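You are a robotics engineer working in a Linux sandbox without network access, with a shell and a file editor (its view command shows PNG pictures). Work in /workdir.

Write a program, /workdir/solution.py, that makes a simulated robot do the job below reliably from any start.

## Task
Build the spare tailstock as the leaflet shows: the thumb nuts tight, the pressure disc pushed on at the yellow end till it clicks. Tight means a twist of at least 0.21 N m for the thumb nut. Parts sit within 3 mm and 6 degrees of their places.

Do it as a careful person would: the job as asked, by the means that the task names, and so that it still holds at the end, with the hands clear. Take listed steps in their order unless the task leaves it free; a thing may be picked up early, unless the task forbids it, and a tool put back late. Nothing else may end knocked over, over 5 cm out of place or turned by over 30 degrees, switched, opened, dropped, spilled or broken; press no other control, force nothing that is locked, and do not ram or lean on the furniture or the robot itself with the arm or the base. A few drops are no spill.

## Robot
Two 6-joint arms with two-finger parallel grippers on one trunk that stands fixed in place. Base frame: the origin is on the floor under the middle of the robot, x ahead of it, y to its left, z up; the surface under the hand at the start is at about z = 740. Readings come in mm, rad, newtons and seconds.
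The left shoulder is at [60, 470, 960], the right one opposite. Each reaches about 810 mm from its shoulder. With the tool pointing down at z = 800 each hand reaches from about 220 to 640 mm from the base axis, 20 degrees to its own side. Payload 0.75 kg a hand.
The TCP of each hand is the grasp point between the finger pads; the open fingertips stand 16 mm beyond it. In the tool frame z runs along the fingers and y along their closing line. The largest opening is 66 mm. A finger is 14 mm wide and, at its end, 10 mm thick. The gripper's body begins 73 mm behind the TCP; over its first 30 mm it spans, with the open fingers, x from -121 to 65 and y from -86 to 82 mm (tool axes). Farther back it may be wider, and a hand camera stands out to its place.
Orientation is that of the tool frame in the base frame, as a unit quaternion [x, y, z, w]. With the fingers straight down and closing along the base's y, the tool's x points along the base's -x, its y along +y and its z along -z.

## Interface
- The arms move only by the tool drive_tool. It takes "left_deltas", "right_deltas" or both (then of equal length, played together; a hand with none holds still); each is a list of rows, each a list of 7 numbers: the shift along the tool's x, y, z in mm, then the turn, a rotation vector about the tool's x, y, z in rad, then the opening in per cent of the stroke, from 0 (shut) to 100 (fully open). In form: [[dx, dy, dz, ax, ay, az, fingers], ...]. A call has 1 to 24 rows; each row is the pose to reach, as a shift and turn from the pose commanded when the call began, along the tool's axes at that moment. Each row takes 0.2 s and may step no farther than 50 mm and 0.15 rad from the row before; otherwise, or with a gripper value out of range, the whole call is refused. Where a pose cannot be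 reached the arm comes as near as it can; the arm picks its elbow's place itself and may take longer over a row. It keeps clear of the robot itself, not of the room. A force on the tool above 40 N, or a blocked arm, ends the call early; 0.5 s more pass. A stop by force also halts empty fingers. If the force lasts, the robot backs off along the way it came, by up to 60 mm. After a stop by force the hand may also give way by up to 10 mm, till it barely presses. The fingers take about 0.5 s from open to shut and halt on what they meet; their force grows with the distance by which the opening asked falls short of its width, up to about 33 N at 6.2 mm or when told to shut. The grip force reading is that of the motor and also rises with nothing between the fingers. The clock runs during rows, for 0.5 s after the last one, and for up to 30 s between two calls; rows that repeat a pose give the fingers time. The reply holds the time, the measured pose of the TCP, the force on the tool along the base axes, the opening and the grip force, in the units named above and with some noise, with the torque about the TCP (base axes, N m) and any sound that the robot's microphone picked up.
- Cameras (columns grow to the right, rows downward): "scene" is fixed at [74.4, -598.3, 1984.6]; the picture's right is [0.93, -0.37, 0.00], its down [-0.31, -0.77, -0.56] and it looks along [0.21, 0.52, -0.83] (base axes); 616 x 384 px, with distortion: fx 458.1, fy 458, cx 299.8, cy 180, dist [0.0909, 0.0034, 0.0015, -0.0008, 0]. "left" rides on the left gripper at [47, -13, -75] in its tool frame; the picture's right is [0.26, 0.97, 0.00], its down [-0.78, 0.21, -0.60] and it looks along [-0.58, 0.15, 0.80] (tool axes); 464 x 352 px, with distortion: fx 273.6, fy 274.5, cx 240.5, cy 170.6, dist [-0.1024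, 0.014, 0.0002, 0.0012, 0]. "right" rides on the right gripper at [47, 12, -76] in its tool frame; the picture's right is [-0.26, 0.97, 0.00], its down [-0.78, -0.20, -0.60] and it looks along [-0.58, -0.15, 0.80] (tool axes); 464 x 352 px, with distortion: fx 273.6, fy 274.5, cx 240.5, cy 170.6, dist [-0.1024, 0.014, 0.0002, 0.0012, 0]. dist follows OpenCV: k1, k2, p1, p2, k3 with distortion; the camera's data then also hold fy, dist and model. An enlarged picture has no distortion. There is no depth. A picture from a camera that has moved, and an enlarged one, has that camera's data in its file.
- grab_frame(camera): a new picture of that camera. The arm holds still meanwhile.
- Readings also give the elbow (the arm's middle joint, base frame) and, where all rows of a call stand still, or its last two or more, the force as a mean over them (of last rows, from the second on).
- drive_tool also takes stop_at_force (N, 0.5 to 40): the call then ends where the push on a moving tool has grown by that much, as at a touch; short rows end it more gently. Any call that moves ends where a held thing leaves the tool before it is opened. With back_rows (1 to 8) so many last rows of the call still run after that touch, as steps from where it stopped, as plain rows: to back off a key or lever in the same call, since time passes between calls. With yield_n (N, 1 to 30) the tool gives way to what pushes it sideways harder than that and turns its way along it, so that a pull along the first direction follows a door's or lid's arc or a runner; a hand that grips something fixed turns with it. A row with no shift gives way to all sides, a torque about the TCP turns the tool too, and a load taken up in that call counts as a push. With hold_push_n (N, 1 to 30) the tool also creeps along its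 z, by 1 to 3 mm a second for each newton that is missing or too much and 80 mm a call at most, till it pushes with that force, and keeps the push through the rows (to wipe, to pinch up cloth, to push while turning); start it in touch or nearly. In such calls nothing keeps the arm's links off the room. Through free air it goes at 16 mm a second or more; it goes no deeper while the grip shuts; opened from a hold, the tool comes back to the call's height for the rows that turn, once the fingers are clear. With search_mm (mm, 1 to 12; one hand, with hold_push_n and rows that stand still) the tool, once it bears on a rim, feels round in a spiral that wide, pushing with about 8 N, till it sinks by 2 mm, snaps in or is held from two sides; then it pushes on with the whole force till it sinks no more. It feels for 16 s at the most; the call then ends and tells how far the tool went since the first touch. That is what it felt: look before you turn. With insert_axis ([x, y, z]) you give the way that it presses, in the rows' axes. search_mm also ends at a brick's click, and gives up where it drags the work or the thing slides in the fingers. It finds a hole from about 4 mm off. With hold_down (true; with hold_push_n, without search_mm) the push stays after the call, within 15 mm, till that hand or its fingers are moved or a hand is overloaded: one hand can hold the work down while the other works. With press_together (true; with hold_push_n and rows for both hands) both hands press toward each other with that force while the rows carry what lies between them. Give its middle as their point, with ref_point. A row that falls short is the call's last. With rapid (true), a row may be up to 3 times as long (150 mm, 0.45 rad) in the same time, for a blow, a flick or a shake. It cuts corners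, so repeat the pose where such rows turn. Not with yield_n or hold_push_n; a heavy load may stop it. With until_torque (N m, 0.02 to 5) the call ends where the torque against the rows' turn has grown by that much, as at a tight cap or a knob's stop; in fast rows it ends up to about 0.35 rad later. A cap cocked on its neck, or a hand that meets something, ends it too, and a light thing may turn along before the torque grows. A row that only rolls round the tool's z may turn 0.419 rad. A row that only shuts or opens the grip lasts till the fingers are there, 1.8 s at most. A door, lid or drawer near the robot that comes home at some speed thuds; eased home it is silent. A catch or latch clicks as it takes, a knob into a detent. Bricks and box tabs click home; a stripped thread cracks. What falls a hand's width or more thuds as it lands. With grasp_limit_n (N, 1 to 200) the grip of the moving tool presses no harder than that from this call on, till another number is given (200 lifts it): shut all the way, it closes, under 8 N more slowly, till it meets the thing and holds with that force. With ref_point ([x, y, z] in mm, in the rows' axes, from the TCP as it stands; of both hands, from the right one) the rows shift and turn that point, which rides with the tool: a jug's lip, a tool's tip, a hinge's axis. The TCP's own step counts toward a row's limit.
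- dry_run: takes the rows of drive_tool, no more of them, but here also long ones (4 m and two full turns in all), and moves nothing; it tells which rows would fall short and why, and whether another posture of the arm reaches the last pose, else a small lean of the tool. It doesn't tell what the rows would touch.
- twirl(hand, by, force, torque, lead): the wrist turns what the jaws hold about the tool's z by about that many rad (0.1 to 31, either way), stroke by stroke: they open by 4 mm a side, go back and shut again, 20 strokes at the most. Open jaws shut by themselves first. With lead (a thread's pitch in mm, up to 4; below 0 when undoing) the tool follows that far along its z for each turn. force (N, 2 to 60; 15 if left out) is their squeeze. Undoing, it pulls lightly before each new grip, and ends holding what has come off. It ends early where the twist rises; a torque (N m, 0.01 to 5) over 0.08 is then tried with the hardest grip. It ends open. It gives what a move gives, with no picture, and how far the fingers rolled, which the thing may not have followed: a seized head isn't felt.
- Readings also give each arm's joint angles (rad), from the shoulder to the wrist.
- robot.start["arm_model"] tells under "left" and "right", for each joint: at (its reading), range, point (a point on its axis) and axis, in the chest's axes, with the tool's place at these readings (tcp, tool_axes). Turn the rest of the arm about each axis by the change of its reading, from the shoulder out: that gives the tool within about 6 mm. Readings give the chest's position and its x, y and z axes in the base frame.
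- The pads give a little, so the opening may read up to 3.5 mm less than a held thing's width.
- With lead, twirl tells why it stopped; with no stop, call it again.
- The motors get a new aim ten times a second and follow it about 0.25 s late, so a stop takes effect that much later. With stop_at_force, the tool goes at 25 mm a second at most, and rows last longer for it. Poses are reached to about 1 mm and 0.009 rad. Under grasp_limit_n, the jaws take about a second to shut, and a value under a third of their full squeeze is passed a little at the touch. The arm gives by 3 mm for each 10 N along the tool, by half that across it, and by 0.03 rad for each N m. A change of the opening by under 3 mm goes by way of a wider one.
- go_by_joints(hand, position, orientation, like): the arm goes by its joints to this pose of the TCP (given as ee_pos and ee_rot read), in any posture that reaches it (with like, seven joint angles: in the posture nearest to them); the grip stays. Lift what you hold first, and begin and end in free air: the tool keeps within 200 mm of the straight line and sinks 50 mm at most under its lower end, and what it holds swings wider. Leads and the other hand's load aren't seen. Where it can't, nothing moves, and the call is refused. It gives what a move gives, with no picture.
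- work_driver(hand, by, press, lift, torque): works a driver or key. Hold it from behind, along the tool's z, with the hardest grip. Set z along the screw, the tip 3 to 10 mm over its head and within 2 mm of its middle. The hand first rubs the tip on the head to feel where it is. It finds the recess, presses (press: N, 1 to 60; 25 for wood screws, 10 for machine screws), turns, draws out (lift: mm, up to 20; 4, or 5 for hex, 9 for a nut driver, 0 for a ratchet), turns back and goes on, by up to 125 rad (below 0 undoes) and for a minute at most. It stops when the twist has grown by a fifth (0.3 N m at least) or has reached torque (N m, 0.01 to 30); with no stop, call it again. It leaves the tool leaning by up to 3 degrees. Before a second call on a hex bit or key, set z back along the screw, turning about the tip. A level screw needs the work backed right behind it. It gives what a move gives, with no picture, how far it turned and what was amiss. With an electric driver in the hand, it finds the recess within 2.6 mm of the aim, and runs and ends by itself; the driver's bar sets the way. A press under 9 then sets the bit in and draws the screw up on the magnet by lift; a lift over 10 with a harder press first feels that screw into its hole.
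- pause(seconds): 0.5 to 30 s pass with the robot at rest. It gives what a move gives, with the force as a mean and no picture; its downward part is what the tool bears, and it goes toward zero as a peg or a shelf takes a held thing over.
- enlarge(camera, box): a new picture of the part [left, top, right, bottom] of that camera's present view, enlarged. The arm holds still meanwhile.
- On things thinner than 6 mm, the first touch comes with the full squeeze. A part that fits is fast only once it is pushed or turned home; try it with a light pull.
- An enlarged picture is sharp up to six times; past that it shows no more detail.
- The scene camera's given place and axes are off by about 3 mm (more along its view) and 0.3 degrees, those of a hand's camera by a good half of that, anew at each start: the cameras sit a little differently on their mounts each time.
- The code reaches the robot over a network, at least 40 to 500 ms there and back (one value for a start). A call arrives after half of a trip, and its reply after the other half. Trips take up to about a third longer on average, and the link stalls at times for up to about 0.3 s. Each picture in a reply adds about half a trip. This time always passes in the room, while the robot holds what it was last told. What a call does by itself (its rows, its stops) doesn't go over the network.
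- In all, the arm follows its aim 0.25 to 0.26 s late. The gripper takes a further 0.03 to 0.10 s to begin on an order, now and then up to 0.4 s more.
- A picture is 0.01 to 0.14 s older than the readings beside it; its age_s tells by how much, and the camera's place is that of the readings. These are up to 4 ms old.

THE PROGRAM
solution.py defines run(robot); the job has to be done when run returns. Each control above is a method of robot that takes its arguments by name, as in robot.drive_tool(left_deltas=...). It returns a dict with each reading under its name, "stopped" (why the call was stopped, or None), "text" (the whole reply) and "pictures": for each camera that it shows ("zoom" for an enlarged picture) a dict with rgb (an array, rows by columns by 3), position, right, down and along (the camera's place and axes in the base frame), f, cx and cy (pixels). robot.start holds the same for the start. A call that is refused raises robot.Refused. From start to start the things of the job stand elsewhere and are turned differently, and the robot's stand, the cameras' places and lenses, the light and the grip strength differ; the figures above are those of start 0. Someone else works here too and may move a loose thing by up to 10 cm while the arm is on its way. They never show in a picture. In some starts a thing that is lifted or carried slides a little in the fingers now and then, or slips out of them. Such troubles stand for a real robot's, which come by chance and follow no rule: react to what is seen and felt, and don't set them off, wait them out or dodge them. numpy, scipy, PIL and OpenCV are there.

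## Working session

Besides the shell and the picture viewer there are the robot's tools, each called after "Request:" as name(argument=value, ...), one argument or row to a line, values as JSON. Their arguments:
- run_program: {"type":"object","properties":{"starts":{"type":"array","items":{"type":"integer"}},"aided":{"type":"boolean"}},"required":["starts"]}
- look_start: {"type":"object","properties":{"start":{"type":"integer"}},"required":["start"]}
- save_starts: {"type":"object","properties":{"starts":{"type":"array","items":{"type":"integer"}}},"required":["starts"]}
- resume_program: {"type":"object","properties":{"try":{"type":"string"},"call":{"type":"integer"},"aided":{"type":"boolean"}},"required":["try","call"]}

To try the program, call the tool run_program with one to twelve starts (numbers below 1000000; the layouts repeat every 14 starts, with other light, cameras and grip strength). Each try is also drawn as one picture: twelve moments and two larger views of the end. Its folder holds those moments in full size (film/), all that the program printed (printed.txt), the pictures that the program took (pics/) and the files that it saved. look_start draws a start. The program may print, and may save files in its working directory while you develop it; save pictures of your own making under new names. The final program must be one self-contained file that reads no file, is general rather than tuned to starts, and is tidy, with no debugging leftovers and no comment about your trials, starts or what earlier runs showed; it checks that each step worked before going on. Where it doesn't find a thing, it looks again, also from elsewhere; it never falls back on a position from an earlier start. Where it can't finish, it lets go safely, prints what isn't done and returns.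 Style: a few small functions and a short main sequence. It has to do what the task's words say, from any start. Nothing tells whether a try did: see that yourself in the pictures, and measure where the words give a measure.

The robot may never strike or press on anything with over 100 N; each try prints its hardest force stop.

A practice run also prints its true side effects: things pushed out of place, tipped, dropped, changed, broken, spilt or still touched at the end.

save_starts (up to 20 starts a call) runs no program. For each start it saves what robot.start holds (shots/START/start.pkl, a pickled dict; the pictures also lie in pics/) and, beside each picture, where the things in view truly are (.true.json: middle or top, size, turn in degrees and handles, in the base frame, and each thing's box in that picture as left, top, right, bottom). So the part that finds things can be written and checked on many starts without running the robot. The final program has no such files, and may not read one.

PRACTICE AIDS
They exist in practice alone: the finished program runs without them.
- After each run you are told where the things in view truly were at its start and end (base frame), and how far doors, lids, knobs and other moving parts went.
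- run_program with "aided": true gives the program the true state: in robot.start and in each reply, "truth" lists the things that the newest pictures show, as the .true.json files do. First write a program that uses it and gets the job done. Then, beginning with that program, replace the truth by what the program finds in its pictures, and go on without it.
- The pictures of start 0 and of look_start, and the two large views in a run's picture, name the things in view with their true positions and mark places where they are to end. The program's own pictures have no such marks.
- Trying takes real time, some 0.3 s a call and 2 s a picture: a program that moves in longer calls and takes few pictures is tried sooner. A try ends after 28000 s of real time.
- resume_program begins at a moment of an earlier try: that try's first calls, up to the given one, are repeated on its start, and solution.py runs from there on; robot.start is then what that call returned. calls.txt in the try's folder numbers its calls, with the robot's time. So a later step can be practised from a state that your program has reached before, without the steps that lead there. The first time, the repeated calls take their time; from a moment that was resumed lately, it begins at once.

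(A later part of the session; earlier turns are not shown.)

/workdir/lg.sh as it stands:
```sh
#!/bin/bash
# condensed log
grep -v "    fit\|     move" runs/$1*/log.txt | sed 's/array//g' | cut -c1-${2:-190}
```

```bash
cd /workdir; cat src/h_job.py; cat dev_tail.py
```

```text
# ------------------------------------------------------------------ looking with the hands

MIDDLE = np.array([420, 50, TABLE])


def look(arm, thing=None):
    """A new view from the arm's camera, narrowed to a thing if one is given."""
    points = apply(thing.pose, thing.kind.corners + 8 * unit(thing.kind.corners - thing.kind.centre)) if thing else None
    arm.view = View(arm.camera.picture(points), arm.camera)
    return arm.view


def viewpoint(arm, target, heading=0.0, distance=170):
    """The easiest tool pose with this heading from which the hand's camera has a good view of the target."""
    x, y, _ = target - arm.shoulder
    tools = np.array([arm.raised(pose(target, Z * np.arctan2(y, x)) @ turned(Y, -lean) @ turned(Z, heading) @ DOWN
                                 @ pose((60, -15 * arm.sign, -distance))) for lean in np.arange(0, 1, 0.1)])
    return tools[strain(arm, tools).argmin()]


def calibrate(bench, arm):
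    """Learn the errors of the arm's joints and camera from a few looks at its fingers and at the plate."""
    good = 0
    for heading in (0, 0.9, -0.9, 0.4, -0.4, 0):
        arm.travel(viewpoint(arm, bench.plate.centre, heading))
        view = look(arm)
        bench.fit(view, arm)
        good += bench.fit(view, bench.plate).share > 0.45
        if good == 3:
            return
    raise Trouble(f"the {arm.side} hand's camera does not find the plate")


def inspect(bench, arm, thing):
    """Find a part anew from close by: it may have been moved, or lie otherwise than it seemed from afar."""
    picture, middle, hint = arm.camera.picture(), thing.centre[:2], (0.6, thing.pose)
    view, thing.local = View(picture, arm.camera), None
    found = find(bench, from_above([picture], arm.camera, middle - 160, middle + 160), thing.kind, view, [hint])
    for other in bench.known():
        if other not in found and not other.parent and norm(other.centre[:2] - middle) < 70 + other.kind.radius:
            bench.fit(view, other)
    return found


def search(bench, kinds, near):
    """Look for missing things with the hands' cameras, from a place outward, and last with the fixed camera."""
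    spots = box((330, 540), range(-440, 551, 198), [TABLE])
    for spot in [near, *sorted(spots, key=lambda spot: norm(spot - near))]:
        if not bench.missing(*kinds):
            return
        arm = bench.nearer_arm(spot)
        arm.opening = 100
        arm.travel(viewpoint(arm, spot, distance=250))
        picture = arm.camera.picture()
        view, top = View(picture, arm.camera), from_above([picture], arm.camera, spot[:2] - 190, spot[:2] + 190)
        for thing in bench.known():
            if not thing.parent and norm(thing.centre - spot) < 150 + thing.kind.radius:
                bench.fit(view, thing)
        for kind in kinds:
            find(bench, top, kind, view)
    if bench.missing(*kinds):
        survey(bench)


# ------------------------------------------------------------------ picking up

def approach(bench, seat):
    """Bring a hand over the handiest part for a seat, and make sure how that part lies."""
    seen, checked, last = [], [], np.eye(4)
    for _ in range(10):
        moves = [plan(bench, thing, seat) for thing in bench.lying(seat.kind)]
        moves = [move for move in moves if move.cost < NEVER or move.thing not in checked]
        if not moves:
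            missing = len(bench.missing(seat.kind))
            search(bench, [seat.kind], bench.plate.centre)
            if len(bench.missing(seat.kind)) == missing:
                break
            seen = checked = []
            continue
        move = min(moves, key=lambda move: move.cost)
        arm, hover = move.arm, backed(move.thing.pose @ move.pick, 58)
        hover = shifted(hover, min(0.4 * seat.kind.radius, 25) * hover[:3, 0] * [1, 1, 0])
        off = twist(inv(last) @ hover)
        if move.thing in seen and move.cost < NEVER and not arm.parked and norm(off[:3]) < 25 and norm(off[3:]) < 0.4:
            return move
        if move.cost > NEVER:
            arm = bench.nearer_arm(move.thing.centre)
            hover = viewpoint(arm, move.thing.centre)
        arm.opening = min(100 * (move.grip.width + 22) / STROKE, 100)
        arm.travel(hover)
        spot, last = move.thing.centre, hover
        seen = inspect(bench, arm, move.thing)
        checked = checked + seen
        if not seen:
            search(bench, [seat.kind], spot)
    raise Trouble('found no part for it that can be picked up')


def take(bench, move):
    """Grip the part and lift it; tells whether it is in the hand."""
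    arm, thing, grip = move.arm, move.thing, move.grip
    arm.opening = min(100 * (grip.width + 11) / STROKE, 100)
    arm.line(backed(thing.pose @ move.pick, 24))
    if not bench.measure(look(arm, thing), thing, flat(0.8, 0.015)):
        return False
    move.origin, tool = thing.pose, thing.pose @ move.pick
    arm.settle(backed(tool, 14), unit((tool - backed(tool, 14))[:3, 3]), 1.8)
    arm.line(tool, step=6, learn=False)
    arm.grip(0)
    if not -4.5 < arm.width - grip.width < 2.5:
        release(arm, grip.width)
        return False
    off = twist(pose(-grip.pad) @ inv(arm.pose) @ thing.pose @ move.start @ grip.pose @ pose(grip.pad))
    local = pose(grip.pad) @ untwist(off * [1, 0, 1, 0, 1, 0]) @ pose(-grip.pad) @ inv(grip.pose) @ inv(move.start)
    arm.held = thing.put(local, [0.5, 0.25, 0.5, 0.008, 0.01, 0.008], arm)
    if burden(arm.q, arm.mass) > EASY_BURDEN + 30:
        arm.follow(heave(bench, arm), learn=False)
    else:
        arm.line(shifted(arm.pose, 30 * Z), step=8)
    return True


def release(arm, width):
    """Open the fingers and draw back."""
    arm.held = None
    arm.grip(width + 8)
    arm.line(backed(arm.pose, 45), step=12)


def still_held(bench, arm):
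    """Measure in the last view how the part sits in the hand, since it may slide."""
    return bench.measure(arm.view, arm.held, np.array([1, 0.03, 1, 0.001, 0.03, 0.001]))


# ------------------------------------------------------------------ putting in place

TWIST = 0.33


def seat_pose(bench, seat):
    """Where a part belongs, given how the parts that it has to suit sit on the plate."""
    errors = [seat_error(bench, below, below.thing) for below in seat.on]
    x, y, _, _, _, yaw = np.mean(errors, 0) * [0.6, 0.9, 0, 0, 0, 0.9] if errors else np.zeros(6)
    place = seat.pose[:3, 3]
    return bench.plate.pose @ pose(place + [x, y, 0], Z * yaw * (len(errors) == 1)) @ pose(-place) @ seat.pose


def seat_error(bench, seat, thing):
    """How far a part is shifted and turned from its seat, in the plate's axes."""
    T = inv(bench.plate.pose) @ thing.pose @ thing.kind.symmetries
    nearest = T[np.sum(T[:, :3, :3] * seat.pose[:3, :3], (1, 2)).argmax()]
    return np.r_[(nearest - seat.pose)[:3, 3], twist(nearest @ inv(seat.pose))[3:]]


def in_seat(bench, seat, thing, within):
    error = seat_error(bench, seat, thing)
    return error[:3] @ seat.way < within and norm(np.cross(error[:3], seat.way)) < 2.8


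def sight(bench, arm, seat):
    """Look from the hand and measure the plate, the parts that a seat depends on and the hand's load."""
    found = bench.measure(look(arm), bench.plate, np.full(6, 0.0007), arm)
    for below in seat.on:
        bench.fit(arm.view, below.thing)
    return (not arm.held or still_held(bench, arm)) and found


def mount(bench, move, seat):
    """Carry the held part to its seat and slide it on; tells whether it got there."""
    arm, thing, way = move.arm, move.thing, bench.plate.pose[:3, :3] @ seat.way

    def tool(out):
        return shifted(seat_pose(bench, seat) @ move.end, way * out) @ inv(thing.pose) @ arm.pose

    def passes(entry):
        for radius in (0, 3.5, 5):
            if radius:
                arm.sweep(tool(entry - 6), way, radius)
            arm.line(tool(entry - 6), step=4 if entry > 3 else 7, learn=False)
            if (thing.pose - seat_pose(bench, seat))[:3, 3] @ way < max(entry - 2.5, seat.home):
                return True
        return False

    arm.clicked = False
    for attempt in range(3):
        if attempt == 0 or arm.adrift:
            arm.travel(arm.raised(tool(0) @ pose(-170 * Z)))
            sight(bench, arm, seat)
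            arm.line(tool(seat.entries[0] + 35))
        arm.line(tool(seat.entries[0] + 14 + 6 * attempt), step=6)
        if sight(bench, arm, seat) or attempt == 2:
            arm.settle(tool(seat.entries[0] + 4), -way, 1.0)
            if all(map(passes, (*seat.entries, seat.home))):
                sight(bench, arm, seat)
                if in_seat(bench, seat, thing, seat.home):
                    return True
            arm.line(tool(seat.entries[0] + 8), step=6, learn=False)
    return False


def set_down(bench, move, place):
    """Stand the held part on the bench, for another grip or the other hand."""
    arm, thing = move.arm, move.thing

    def tool(out):
        return shifted(place, Z * out) @ inv(thing.pose) @ arm.pose

    arm.travel(tool(20))
    look(arm, thing)
    still_held(bench, arm)
    arm.line(tool(8), step=6)
    arm.line(tool(-2), step=3, learn=False)
    thing.put(shifted(place, (thing.pose - place)[:3, 3] * [1, 1, 0]), flat(2, 0.03))
    release(arm, move.grip.width)


def wind(arm, width):
    """Roll on in short steps, as far as the wrist goes; tells whether the twist rose to that of a tight nut."""
    for _ in range(30):
        if arm.q[5] > 2.5 or not arm.roll(0.2, 0.11) or arm.width < width - 4:
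            break
        if arm.torque > TWIST:
            return True
    return False


def tighten(bench, move, seat):
    """Turn a nut down its stud, stroke by stroke and slowly at the end; tells whether it took the twist."""
    arm, nut = move.arm, move.thing
    back = arm.pose @ turned(Z, -2.4 - arm.q[5])
    for _ in range(16):
        height = seat_error(bench, seat, nut)[2]
        if height > 2.2:
            arm.roll(2.6 - arm.q[5], 0.4, until_torque=TWIST)
        if wind(arm, move.grip.width) and height < 3:
            return True
        arm.grip(move.grip.width + 8)
        if arm.adrift:
            arm.regain_command()
        arm.roll(-2.4 - arm.q[5], 0.4)
        sight(bench, arm, seat)
        if not (bench.measure(arm.view, nut, np.array([0.1, 0.1, 1.5, 0.001, 0.001, 0])) and in_seat(bench, seat, nut, 10)):
            return False
        tool = shifted(back, apply(nut.pose, 23.5 * Z) - apply(back, 8 * Z))
        arm.line(shifted(tool, 7 * Z))
        arm.settle(tool, -Z, 1.5)
        arm.grip(0)
    return False


def press(bench, move, seat):
    """Push the disc along the spindle till it clicks; tells whether it did."""
    arm, way = move.arm, bench.plate.pose[:3, :3] @ seat.way
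    home = shifted(arm.pose, way * ((seat_pose(bench, seat) - move.thing.pose)[:3, 3] @ way))
    for depth in (2, 5, 8, 11, 14):
        if arm.clicked or not arm.line(shifted(home, -depth * way), step=2, learn=False):
            break
    return arm.clicked


def fasten(bench, move, seat):
    """Make the mounted part fast as its kind needs, let go, and tell whether it sits as it should."""
    arm, thing = move.arm, move.thing
    fast = seat is not END or press(bench, move, seat)
    arm.held = None
    thing.put(inv(bench.plate.pose) @ thing.pose, loose(0.5, 0.01), bench.plate)
    fast = fast and (seat not in NUTS or tighten(bench, move, seat))
    release(arm, move.grip.width)
    sight(bench, arm, seat)
    return bench.measure(arm.view, thing, loose(0.5, 0.01)) and fast and in_seat(bench, seat, thing, 2.5)


def fill(bench, seat):
    """Bring a part to a seat."""
    for _ in range(10):
        move = approach(bench, seat)
        try:
            if not take(bench, move):
                continue
            if move.relay is not None:
                set_down(bench, move, move.relay @ move.end)
            elif not mount(bench, move, seat):
                set_down(bench, move, move.origin)
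            elif fasten(bench, move, seat):
                seat.thing = move.thing
                return
            else:
                move.thing.put(move.thing.pose, loose(2, 0.03))
        except Slipped:
            move.arm.held = move.thing.local = move.thing.parent = None
            search(bench, [seat.kind], move.arm.centre * [1, 1, 0] + TABLE * Z)
    raise Trouble('it does not go into its place')


def prepare(bench):
    survey(bench)
    search(bench, [PLATE], MIDDLE)
    if bench.missing(PLATE):
        raise Trouble('the plate was not found')
    for arm in bench.arms[::-1]:
        calibrate(bench, arm)
    search(bench, KINDS, MIDDLE)


def run(robot):
    bench = Bench(robot)
    try:
        prepare(bench)
        for seat in SEATS:
            if not seat.thing:
                fill(bench, seat)
    except Trouble as trouble:
        print('Not done:', trouble)
    for arm in bench.arms:
        if not arm.parked:
            arm.park()


# ================================================================== DEVELOPMENT ONLY
import pickle as _pickle, io as _io, zlib as _zlib, base64 as _b64, time as _time, os as _os, traceback as _tb
np.set_printoptions(precision=2, suppress=True, linewidth=200)
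DEV = SimpleNamespace(calls=0, clock=0, bench=None, pic=0, truth=None, t0=_time.time(), view=None)
_print = print


def print(*a):
    line = f'[{DEV.calls} {DEV.clock:.0f}s] ' + ' '.join(str(x) for x in a)
    with open('log.txt', 'a') as f:
        f.write(line + '\n')
    if 'Not done' in line or 'real time' in line:
        _print(line)


class Spy:
    def __init__(self, robot):
        self.robot, self.start, self.Refused = robot, robot.start, robot.Refused

    def __getattr__(self, name):
        def call(**kw):
            try:
                r = getattr(self.robot, name)(**kw)
            except self.Refused as e:
                print('REFUSED', name, str(e)[:300])
                raise
            DEV.calls += 1
            DEV.clock = r.get('clock', DEV.clock)
            if r.get('truth'):
                DEV.truth = r['truth']
            if r.get('stopped'):
                print('STOPPED', name, r['stopped'])
            extra = [l for l in r.get('text', '').split('\n') if l and not l.startswith(('stops so far', 'stopped', 'left_', 'right_', 'clock', 'chest', 'left joints allow', 'right joints allow'))]
            if extra and name != 'enlarge':
                print('TEXT', name, extra)
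            if 'left_joint angles' in r:
                DEV.last = {k: v for k, v in r.items() if k not in ('pictures', 'truth')}
            return r
        return call


def _ids():
    d = {id(k): ('kind', i) for i, k in enumerate(KINDS)}
    return d


def dump_state(bench):
    ids = _ids()

    class P(_pickle.Pickler):
        def persistent_id(self, o):
            if o is bench.robot:
                return ('robot', 0)
            if id(o) in ids:
                return ids[id(o)]
            if isinstance(o, (Bench, Body, Arm, Belief)):
                pass
            if isinstance(o, type) and o.__name__ in ('Bench', 'Body', 'Arm', 'Belief', 'Camera'):
                return ('class', o.__name__)
            if isinstance(o, View):
                return ('none', 0)
            if isinstance(o, np.ndarray) and o.ndim == 3 and o.dtype == np.uint8:
                return ('none', 0)
    f = _io.BytesIO()
    P(f).dump((bench, [s.thing for s in SEATS], DEV.calls))
    return _zlib.compress(f.getvalue(), 1)


def load_state(data, robot):
    class U(_pickle.Unpickler):
        def persistent_load(self, p):
            return {'robot': lambda: robot, 'kind': lambda: KINDS[p[1]], 'class': lambda: globals()[p[1]], 'none': lambda: None}[p[0]]()
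    bench, things, DEV.calls = U(_io.BytesIO(_zlib.decompress(data))).load()
    for s, t in zip(SEATS, things):
        s.thing = t
    return bench


def save(name, data):
    with open(name, 'wb') as f:
        f.write(data)


def overlay(view, solids, scale=1.5):
    im = cv2.resize(np.uint8(view.rgb.clip(0, 255)), None, fx=scale, fy=scale, interpolation=cv2.INTER_CUBIC)
    for i, (s, T) in enumerate(solids):
        if s in (UPPER_ARM, FOREARM):
            continue
        try:
            e = view.edges(s, T, solids[:i] + solids[i + 1:], T[:3, 3], step=4)
        except Exception:
            continue
        for p in e.pixel:
            u, v = ((p + .5) * scale).astype(int)
            im[v:v + 2, u:u + 2] = (255, 0, 0)
    return im


def flush_overlay():
    if DEV.view is not None:
        view, n = DEV.view
        DEV.view = None
        cv2.imwrite(f'o{n:04d}.jpg', overlay(view, DEV.bench.solids())[..., ::-1])


_bench_fit, _picture, _send, _fill, _take, _survey, _inspect = Bench.fit, Camera.picture, Arm.play, fill, take, survey, inspect


def _fit(self, view, body, **options):
    before = body.pose
    seen = inv(view.frame) @ before
    r = _bench_fit(self, view, body, **options)
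    now = inv(view.frame) @ body.pose
    name = body.side if isinstance(body, Arm) else body.kind.name
    print(f'    fit {name}{"*" if body is not None and any(a.held is body for a in self.arms) else ""} {r.share:.2f}/{r.seen:.0f} moved',
          view.frame[:3, :3] @ (now - seen)[:3, 3], round(np.degrees(norm(twist(now @ inv(seen))[3:])), 1))
    DEV.view = (view, DEV.calls)
    return r


def _pic(self, points=None):
    flush_overlay()
    p = _picture(self, points)
    if self.name != 'scene':
        save(f's{DEV.calls:04d}.state', dump_state(DEV.bench))
        save(f'p{DEV.calls:04d}.pkl', _pickle.dumps((self.name, {k: v for k, v in p.items()}, DEV.truth)))
    return p


def _snd(self, commands, **options):
    flush_overlay()
    q0 = self.pose
    try:
        return _send(self, commands, **options)
    except Slipped:
        print('SLIPPED', self.held.kind.name, 'from', q0[:3, 3].round(), 'at', self.centre.round(), 'w', self.width, 'rows', len(commands))
        self.robot.pause(seconds=2)
        r = self.robot.grab_frame(camera=self.side)
        cv2.imwrite(f'slip{DEV.calls}.png', r['pictures'][self.side]['rgb'][..., ::-1])
        print('  truth', [(t['name'], t['centre'], t['yaw'], t['tilt']) for t in r.get('truth') or [] if norm(np.subtract(t['centre'], self.centre)[:2]) < 130])
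        raise


_regain = Arm.regain_command


def _reg(self):
    flush_overlay()
    _regain(self)


Arm.regain_command = _reg


def fill(bench, seat):
    save(f'c{DEV.calls:04d}.state', dump_state(bench))
    DEV.seat = seat
    print('=====', SEATS.index(seat), seat.name, 'real', round(_time.time() - DEV.t0), 'errors', *[np.degrees(a.error).round(1) for a in bench.arms])
    if SEATS.index(seat) >= STOP_AT:
        raise Trouble('dev stop')
    return _fill(bench, seat)


def take(bench, move):
    T = move.thing.pose @ move.pick
    print('take', move.thing.kind.name, move.arm.side, 'at', move.thing.centre.round(), 'tool z', T[:3, 2], 'cost %.1f' % move.cost, 'relay', None if move.relay is None else move.relay[:3, 3].round())
    r = _take(bench, move)
    print('  taken', r, 'width', move.arm.width, 'of', move.grip.width)
    return r


def survey(bench):
    _survey(bench)
    print('survey', ' '.join('%s%s%s' % (t.kind.name[:3], t.centre[:2].round().astype(int), {1: '', -1: 'F', 0: 'S'}[round(t.pose[2, 2])]) for t in bench.known() if not t.parent),
          'missing', [t.kind.name for t in bench.things if t.local is None])


def inspect(bench, arm, thing):
    was = thing.centre
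    found = _inspect(bench, arm, thing)
    print('inspect', thing.kind.name, arm.side, was.round(), '->', [(t.centre.round(1), round(float(t.pose[2, 2]), 1)) for t in found])
    return found


def tell(w, bench, move, seat):
    arm = move.arm
    print('  ' + w, seat_error(bench, seat, move.thing) * [1, 1, 1, 57, 57, 57], 'tool', (inv(bench.plate.pose) @ arm.pose)[:3, 3] - seat.pose[:3, 3], 'q6 %.2f' % arm.q[5], 'w', arm.width, 'F', arm.reply[arm.side + '_wrist_force'], arm.reply[arm.side + '_moment'])


_mount, _fasten, _sweep, _heave = mount, fasten, Arm.sweep, heave


def mount(bench, move, seat):
    r = _mount(bench, move, seat)
    tell(f'mounted {r}', bench, move, seat)
    return r


def fasten(bench, move, seat):
    r = _fasten(bench, move, seat)
    tell(f'SEATED {r}', bench, move, seat)
    return r


def heave(bench, arm):
    path = _heave(bench, arm)
    print('  heave', round(burden(arm.q, arm.mass)), '->', round(burden(path[-1], arm.mass)), len(path))
    return path


def _swp(self, T, way, radius):
    print('  sweep', radius, 'short', ((self.pose - T)[:3, 3]).round(1))
    _sweep(self, T, way, radius)


Arm.sweep = _swp
_roll = Arm.roll


def _rol(self, angle, step, **options):
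    q = self.q[5]
    r = _roll(self, angle, step, **options)
    if angle > 0:
        nut = min(DEV.bench.known(NUT), key=lambda t: norm(t.centre - self.centre))
        p = inv(DEV.bench.plate.pose)
        print('    roll %.2f->%.2f' % (q, self.q[5]), step, r, 'nut z %.1f' % ((p @ nut.pose)[2, 3] - 72), 'tool', apply(p @ self.pose, 8 * Z) - apply(p @ nut.pose, 23.5 * Z), 'w', self.width, 'tq %.2f' % self.torque) if angle > 0.3 else DEV.steps.append('%.2f:%.2f(%.1f,%.1f)' % (self.q[5], self.torque, self.width, norm((apply(self.pose, 8 * Z) - apply(nut.pose, 23.5 * Z))[:2])))
    else:
        print('    back tq %.2f' % self.torque)
    return r


Arm.roll = _rol
_wind, _search = wind, search
DEV.steps, DEV.seat = [], None


def wind(arm, width):
    DEV.steps = []
    r = _wind(arm, width)
    if r and PROBE and DEV.seat is NUTS[3]:
        DEV.steps.append('PROBE')
        nut = min(DEV.bench.known(NUT), key=lambda t: norm(t.centre - arm.centre))
        for _ in range(8):
            if arm.q[5] > 2.75 or not arm.roll(0.1, 0.11) or arm.torque > 0.75 or norm((apply(arm.pose, 8 * Z) - apply(nut.pose, 23.5 * Z))[:2]) > 3.5:
                break
    if DEV.steps:
        print('    wind', r, ' '.join(DEV.steps))
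    return r


def search(bench, kinds, near):
    before = bench.missing(*kinds)
    _search(bench, kinds, near)
    if before:
        print('search', near.round(), [(t.kind.name, None if t.local is None else (t.centre.round(), round(float(t.pose[2, 2]), 1))) for t in before])


PROBE = True
_follow = Arm.follow


def _fol(self, path, learn=True, **options):
    q0, p0, learnt, cmd0 = self.q.copy(), self.pose, self.learnt.copy(), self.command
    r = _follow(self, path, learn, **options)
    goal = link_frames(self.shoulder, path[-1] + self.error)[-1]
    print('      move', self.side[0], len(path), 'by', (goal - p0)[:3, 3].round(1), 'miss', (self.pose - goal)[:3, 3].round(1), 'dq', np.int32(1e3 * (path[-1] - q0)),
          'mq', (1e3 * (self.q - path[-1])).round().astype(int), 'shift', self.learnt[:3].round(1), 'F', self.reply[f'{self.side}_wrist_force'], 'R', int(solve(self.shoulder, goal)[1]))
    with open('moves.pkl', 'ab') as f:
        _pickle.dump(dict(call=DEV.calls, side=self.side, q0=q0, path=np.array(path), q=self.q.copy(), learnt=learnt, learn=learn, cmd0=cmd0, cmd=self.command, adrift=self.adrift,
                          held=self.held.kind.name if self.held else None, force=self.reply[f'{self.side}_wrist_force']), f)
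    return r


Arm.follow = _fol
Bench.fit, Camera.picture, Arm.play = _fit, _pic, _snd
_run, _prepare, _Bench = run, prepare, Bench.__init__


def _init(self, robot):
    DEV.bench = self
    if RESUME:
        old = load_state(_b64.b64decode(RESUME), robot)
        self.__dict__.update(old.__dict__)
        for arm in self.arms:
            arm.bench = self
    else:
        _Bench(self, robot)


def prepare(bench):
    if not RESUME:
        _prepare(bench)


def run(robot):
    Bench.__init__ = _init
    if RESUME:
        load_state(_b64.b64decode(RESUME), None)
    try:
        EXPERIMENT(Spy(robot)) if EXPERIMENT else _run(Spy(robot))
    except Exception:
        _print(_tb.format_exc())
    flush_overlay()
    try:
        r = robot.grab_frame(camera='scene')
        cv2.imwrite('end_scene.png', r['pictures']['scene']['rgb'][..., ::-1])
        if r.get('truth'):
            save('truth_end.pkl', _pickle.dumps(r['truth']))
        if DEV.bench.plate.local is None:
            return
        p = DEV.bench.camera.picture(apply(DEV.bench.plate.pose, box((-100, 100), (-130, 110), (0, 100))))
        cv2.imwrite('end.png', p['rgb'][..., ::-1])
    except Exception:
        _print(_tb.format_exc())
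    save(f'c{DEV.calls:04d}_end.state', dump_state(DEV.bench))
    print('real time', round(_time.time() - DEV.t0))


EXPERIMENT = None
```

```bash
cd /workdir; ls runs | tail -14; for s in 4 5 7 8 11 3; do echo "--- $s"; ./lg.sh 026_start$s 400 2>/dev/null| grep -E "PROBE" ; done
```

```text
025_start98
025_start99
026_start1
026_start10
026_start11
026_start13
026_start3
026_start4
026_start5
026_start6
026_start7
026_start8
026_start9
026_start98
--- 4
--- 5
--- 7
--- 8
--- 11
--- 3
```

```bash
cd /workdir; ./lg.sh 026_start4 260 | sed -n '/===== 9 /,$p' | head -90
```

```text
[266 545s] ===== 9 a thumb nut real 676 errors [ 0.4 -0.2  0.2 -1.6 -1.   1.3] [-1.3 -0.5  0.6  2.5  0.2 -2.4]
[268 554s] inspect nut left [293.  28. 754.] -> [(([295.6,  25.9, 753.5]), 1.0)]
[268 554s] take nut left at [296.  26. 754.] tool z [-0.  0. -1.] cost 2.1 relay None
[274 568s]   taken True width 26.1 of 27.2
[284 582s]   mounted True [ 0.32  0.05  7.7   0.13 -0.36  0.02] tool [ 1.22  0.45 39.94] q6 -1.03 w 26.1 F [-3.2, 0.8, 5.5] [-0.07, -0.25, 0.0]
[285 585s]     roll -1.03->2.59 0.4 True nut z 7.7 tool [-0.97  0.02 -0.4 ] w 26.1 tq -0.00
[287 590s]     back tq -0.01
[292 598s]     roll -2.40->2.59 0.4 True nut z 7.0 tool [-0.08  0.29 -1.08] w 25.8 tq -0.02
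[294 603s]     back tq 0.03
[299 611s]     roll -2.40->2.59 0.4 True nut z 6.3 tool [ 0.49  0.68 -2.27] w 26.2 tq 0.01
[301 615s]     back tq -0.00
[307 624s]     roll -2.40->2.59 0.4 True nut z 5.1 tool [ 0.7   0.05 -0.53] w 26.0 tq 0.02
[309 630s]     back tq -0.01
[314 637s]     roll -2.40->2.59 0.4 True nut z 4.1 tool [-0.09 -0.11 -0.08] w 26.0 tq -0.03
[316 642s]     back tq -0.06
[321 650s]     roll -2.40->2.59 0.4 True nut z 3.1 tool [ 0.37  0.63 -1.1 ] w 26.2 tq -0.02
[323 654s]     back tq -0.00
[352 683s]     wind False -2.21:0.08(26.1,0.3) -2.00:0.03(26.1,0.2) -1.80:0.03(26.1,0.2) -1.61:0.02(26.1,0.4) -1.40:0.03(26.1,0.4) -1.20:0.02(26.1,0.4) -1.01:0.04(26.1,0.4) -0.81:0.02(26.1,0.4) -0.61:-0.02(26.1,0.4) -0.41:-0.01(26.1,0.4) -0.20:0.05(26.1,0.7) -
[354 688s]     back tq -0.00
[381 716s]     wind True -2.21:0.01(26.2,0.8) -2.01:0.05(26.2,0.5) -1.81:0.03(26.2,0.5) -1.61:-0.01(26.2,0.5) -1.41:0.00(26.2,0.5) -1.21:-0.01(26.2,0.3) -1.01:0.02(26.2,0.6) -0.81:0.02(26.2,0.3) -0.60:0.03(26.2,0.1) -0.41:0.02(26.2,0.5) -0.21:0.02(26.2,0.5) -0
[384 719s]   SEATED True [ 0.27  0.6   0.76  0.56 -0.08  0.1 ] tool [-1.53  0.58 75.4 ] q6 2.00 w 35.0 F [0.6, 0.4, -2.3] [0.09, 0.16, -0.05]
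[384 719s] ===== 10 a thumb nut real 864 errors [ 0.4 -0.1  0.1 -1.5 -1.   1.3] [-1.3 -0.5  0.6  2.5  0.2 -2.4]
[386 728s] inspect nut left [355. -89. 763.] -> [(([355.7, -89.6, 762.5]), 1.0)]
[386 728s] take nut left at [356. -90. 763.] tool z [ 0.17 -0.3  -0.94] cost 4.6 relay [410.  40. 740.]
[392 742s]   taken True width 26.0 of 27.2
[400 760s] inspect nut left [411.  38. 754.] -> [(([410.8,  38.7, 753.5]), 1.0)]
[400 760s] take nut left at [411.  39. 754.] tool z [ 0. -0. -1.] cost 2.1 relay None
[406 771s]   taken True width 26.1 of 27.2
[415 784s]   mounted True [ 0.22  0.33  7.74  0.06 -0.28  0.02] tool [ 0.72  0.58 37.3 ] q6 -1.13 w 26.1 F [-3.4, 1.1, 6.6] [-0.16, -0.37, -0.04]
[416 787s]     roll -1.13->2.59 0.4 True nut z 7.7 tool [-0.61 -0.32 -2.94] w 26.1 tq 0.03
[418 792s]     back tq 0.01
[423 799s]     roll -2.40->2.59 0.4 True nut z 7.3 tool [-1.45 -0.42 -0.31] w 25.5 tq -0.00
[425 804s]     back tq 0.09
[430 811s]     roll -2.40->2.59 0.4 True nut z 6.4 tool [-0.99 -0.04 -1.54] w 26.2 tq 0.06
[432 816s]     back tq 0.04
[437 823s]     roll -2.40->2.59 0.4 True nut z 5.4 tool [-0.07  0.32 -2.14] w 26.2 tq 0.03
[439 828s]     back tq 0.09
[444 835s]     roll -2.40->2.58 0.4 True nut z 4.5 tool [ 0.05 -0.27 -1.25] w 26.0 tq 0.06
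[446 841s]     back tq 0.04
[452 850s]     roll -2.40->2.58 0.4 True nut z 3.3 tool [ 0.3  -0.2  -1.55] w 25.8 tq 0.07
[454 855s]     back tq 0.10
[459 862s]     roll -2.40->2.58 0.4 True nut z 2.5 tool [ 1.33 -0.59  0.04] w 26.4 tq 0.05
[461 867s]     back tq -0.08
[490 896s]     wind True -2.21:0.08(26.2,0.6) -2.01:0.11(26.2,0.6) -1.81:0.03(26.2,0.5) -1.61:0.06(26.2,0.5) -1.41:-0.01(26.2,0.7) -1.21:0.07(26.2,0.7) -1.01:-0.01(26.2,0.4) -0.81:0.13(26.2,0.4) -0.61:0.07(26.2,0.4) -0.41:0.09(26.2,0.5) -0.21:0.08(26.2,0.6) -0
[493 899s]   SEATED True [-0.49  0.3   1.33  0.69  0.44  0.09] tool [ 0.69 -0.02 77.73] q6 2.60 w 35.1 F [-0.8, -0.1, -1.5] [-0.16, -0.1, 0.05]
[493 899s] ===== 11 a thumb nut real 1042 errors [ 0.3 -0.1  0.1 -1.6 -1.   1.2] [-1.3 -0.5  0.7  2.5  0.1 -2.4]
[495 906s] inspect nut left [433. -23. 754.] -> [(([431.8, -23. , 753.5]), 1.0)]
[495 906s] take nut left at [432. -23. 754.] tool z [ 0.15 -0.09 -0.98] cost 4.9 relay None
[501 919s]   taken True width 26.2 of 27.2
[512 940s]   mounted True [ 0.03 -0.06  7.35 -0.62  0.55 -0.1 ] tool [ 1.39  0.73 33.52] q6 -1.10 w 26.2 F [-15.2, 10.0, -4.4] [-0.38, -0.33, 0.07]
[513 943s]     roll -1.10->2.58 0.4 True nut z 7.4 tool [-0.29  0.32 -5.01] w 26.5 tq 0.15
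[515 948s]     back tq 0.01
[521 957s]     roll -2.40->2.58 0.4 True nut z 7.2 tool [0.59 0.54 0.97] w 26.4 tq 0.10
[523 962s]     back tq -0.02
[529 971s]     roll -2.40->2.58 0.4 True nut z 6.2 tool [ 0.01  0.47 -1.01] w 26.6 tq 0.12
[531 976s]     back tq -0.00
[536 983s]     roll -2.40->2.58 0.4 True nut z 5.0 tool [0.35 0.06 0.71] w 26.5 tq 0.08
[538 988s]     back tq -0.01
[543 996s]     roll -2.40->2.59 0.4 True nut z 4.3 tool [-0.42  0.08  0.96] w 26.4 tq 0.11
[545 1001s]     back tq -0.04
[550 1009s]     roll -2.40->2.58 0.4 True nut z 3.3 tool [0.68 0.1  1.1 ] w 26.4 tq 0.08
[552 1013s]     back tq 0.02
[557 1021s]     roll -2.40->2.58 0.4 True nut z 2.3 tool [ 0.39  0.12 -2.54] w 26.7 tq 0.11
[559 1026s]     back tq -0.02
[585 1052s]     wind True -2.21:0.07(27.4,0.4) -2.00:0.01(27.0,0.6) -1.81:0.03(26.8,0.8) -1.61:0.07(26.2,0.9) -1.41:0.03(26.0,0.9) -1.21:0.11(26.1,0.9) -1.01:0.11(26.1,0.5) -0.81:0.17(26.1,0.8) -0.62:0.13(26.6,0.7) -0.41:0.18(27.0,1.2) -0.21:0.15(27.1,0.7) -0.
[588 1055s]   SEATED True [ 0.31 -0.26  0.75 -1.    0.41 -0.04] tool [ 6.33  3.28 80.29] q6 1.96 w 35.0 F [8.7, -5.4, 0.9] [0.25, 0.17, -0.01]
[588 1055s] ===== 12 a thumb nut real 1175 errors [ 0.3 -0.1  0.1 -1.6 -1.1  1.2] [-1.3 -0.5  0.7  2.5  0.1 -2.4]
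[593 1076s] inspect nut right [ 329. -223.  754.] -> [(([ 328. , -227. ,  753.5]), 1.0)]
[593 1076s] take nut right at [ 328. -227.  754.] tool z [-0.   -0.17 -0.98] cost 5.1 relay [420.   0. 740.]
[599 1088s]   taken True width 26.8 of 27.2
[611 1119s] inspect nut left [421.   1. 754.] -> [(([419.9,   0.6, 753.5]), 1.0)]
[611 1119s] take nut left at [420.   1. 754.] tool z [ 0.06 -0.06 -1.  ] cost 3.0 relay None
[617 1129s]   taken True width 27.1 of 27.2
[626 1142s]   mounted True [-0.09  0.29  7.61 -0.17  0.13 -0.11] tool [ 0.23  0.38 38.56] q6 -1.40 w 27.1 F [1.6, -2.9, 6.9] [0.22, 0.25, 0.04]
[627 1145s]     roll -1.40->2.58 0.4 True nut z 7.6 tool [-0.82 -0.02 -1.32] w 27.5 tq 0.17
[629 1150s]     back tq -0.02
[634 1158s]     roll -2.40->2.58 0.4 True nut z 7.4 tool [ 0.61 -1.09  1.4 ] w 26.3 tq 0.02
[636 1162s]     back tq -0.02
[641 1170s]     roll -2.40->2.58 0.4 True nut z 6.3 tool [ 0.5  -1.1   0.63] w 26.3 tq 0.07
[643 1174s]     back tq 0.03
[649 1184s]     roll -2.40->2.58 0.4 True nut z 5.5 tool [ 0.47 -1.08  1.41] w 26.4 tq 0.01
[651 1189s]     back tq -0.04
[656 1196s]     roll -2.40->2.58 0.4 True nut z 4.2 tool [ 0.9  -0.99  0.29] w 26.3 tq 0.09
[658 1201s]     back tq -0.07
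[663 1208s]     roll -2.40->2.58 0.4 True nut z 3.1 tool [ 0.17 -0.57  0.1 ] w 26.7 tq 0.04
[665 1213s]     back tq -0.05
[671 1222s]     roll -2.40->2.58 0.4 True nut z 2.2 tool [-0.07 -0.98  1.47] w 26.3 tq 0.03
[673 1228s]     back tq 0.06
[706 1259s]     wind True -2.21:-0.01(26.7,0.8) -2.01:0.00(26.3,0.6) -1.81:-0.02(26.4,0.8) -1.61:0.03(26.3,1.0) -1.41:-0.01(25.8,1.0) -1.21:0.03(25.8,1.0) -1.01:0.04(26.1,0.8) -0.81:0.04(26.3,0.7) -0.61:0.08(26.4,0.7) -0.41:0.02(26.5,1.0) -0.22:0.14(26.7,0.7) 
[709 1262s]   SEATED True [-1.07  0.78  0.99  0.6   1.19 -0.06] tool [-2.22 -3.55 77.37] q6 2.60 w 35.5 F [6.1, -5.9, -0.6] [0.09, 0.16, 0.04]
```

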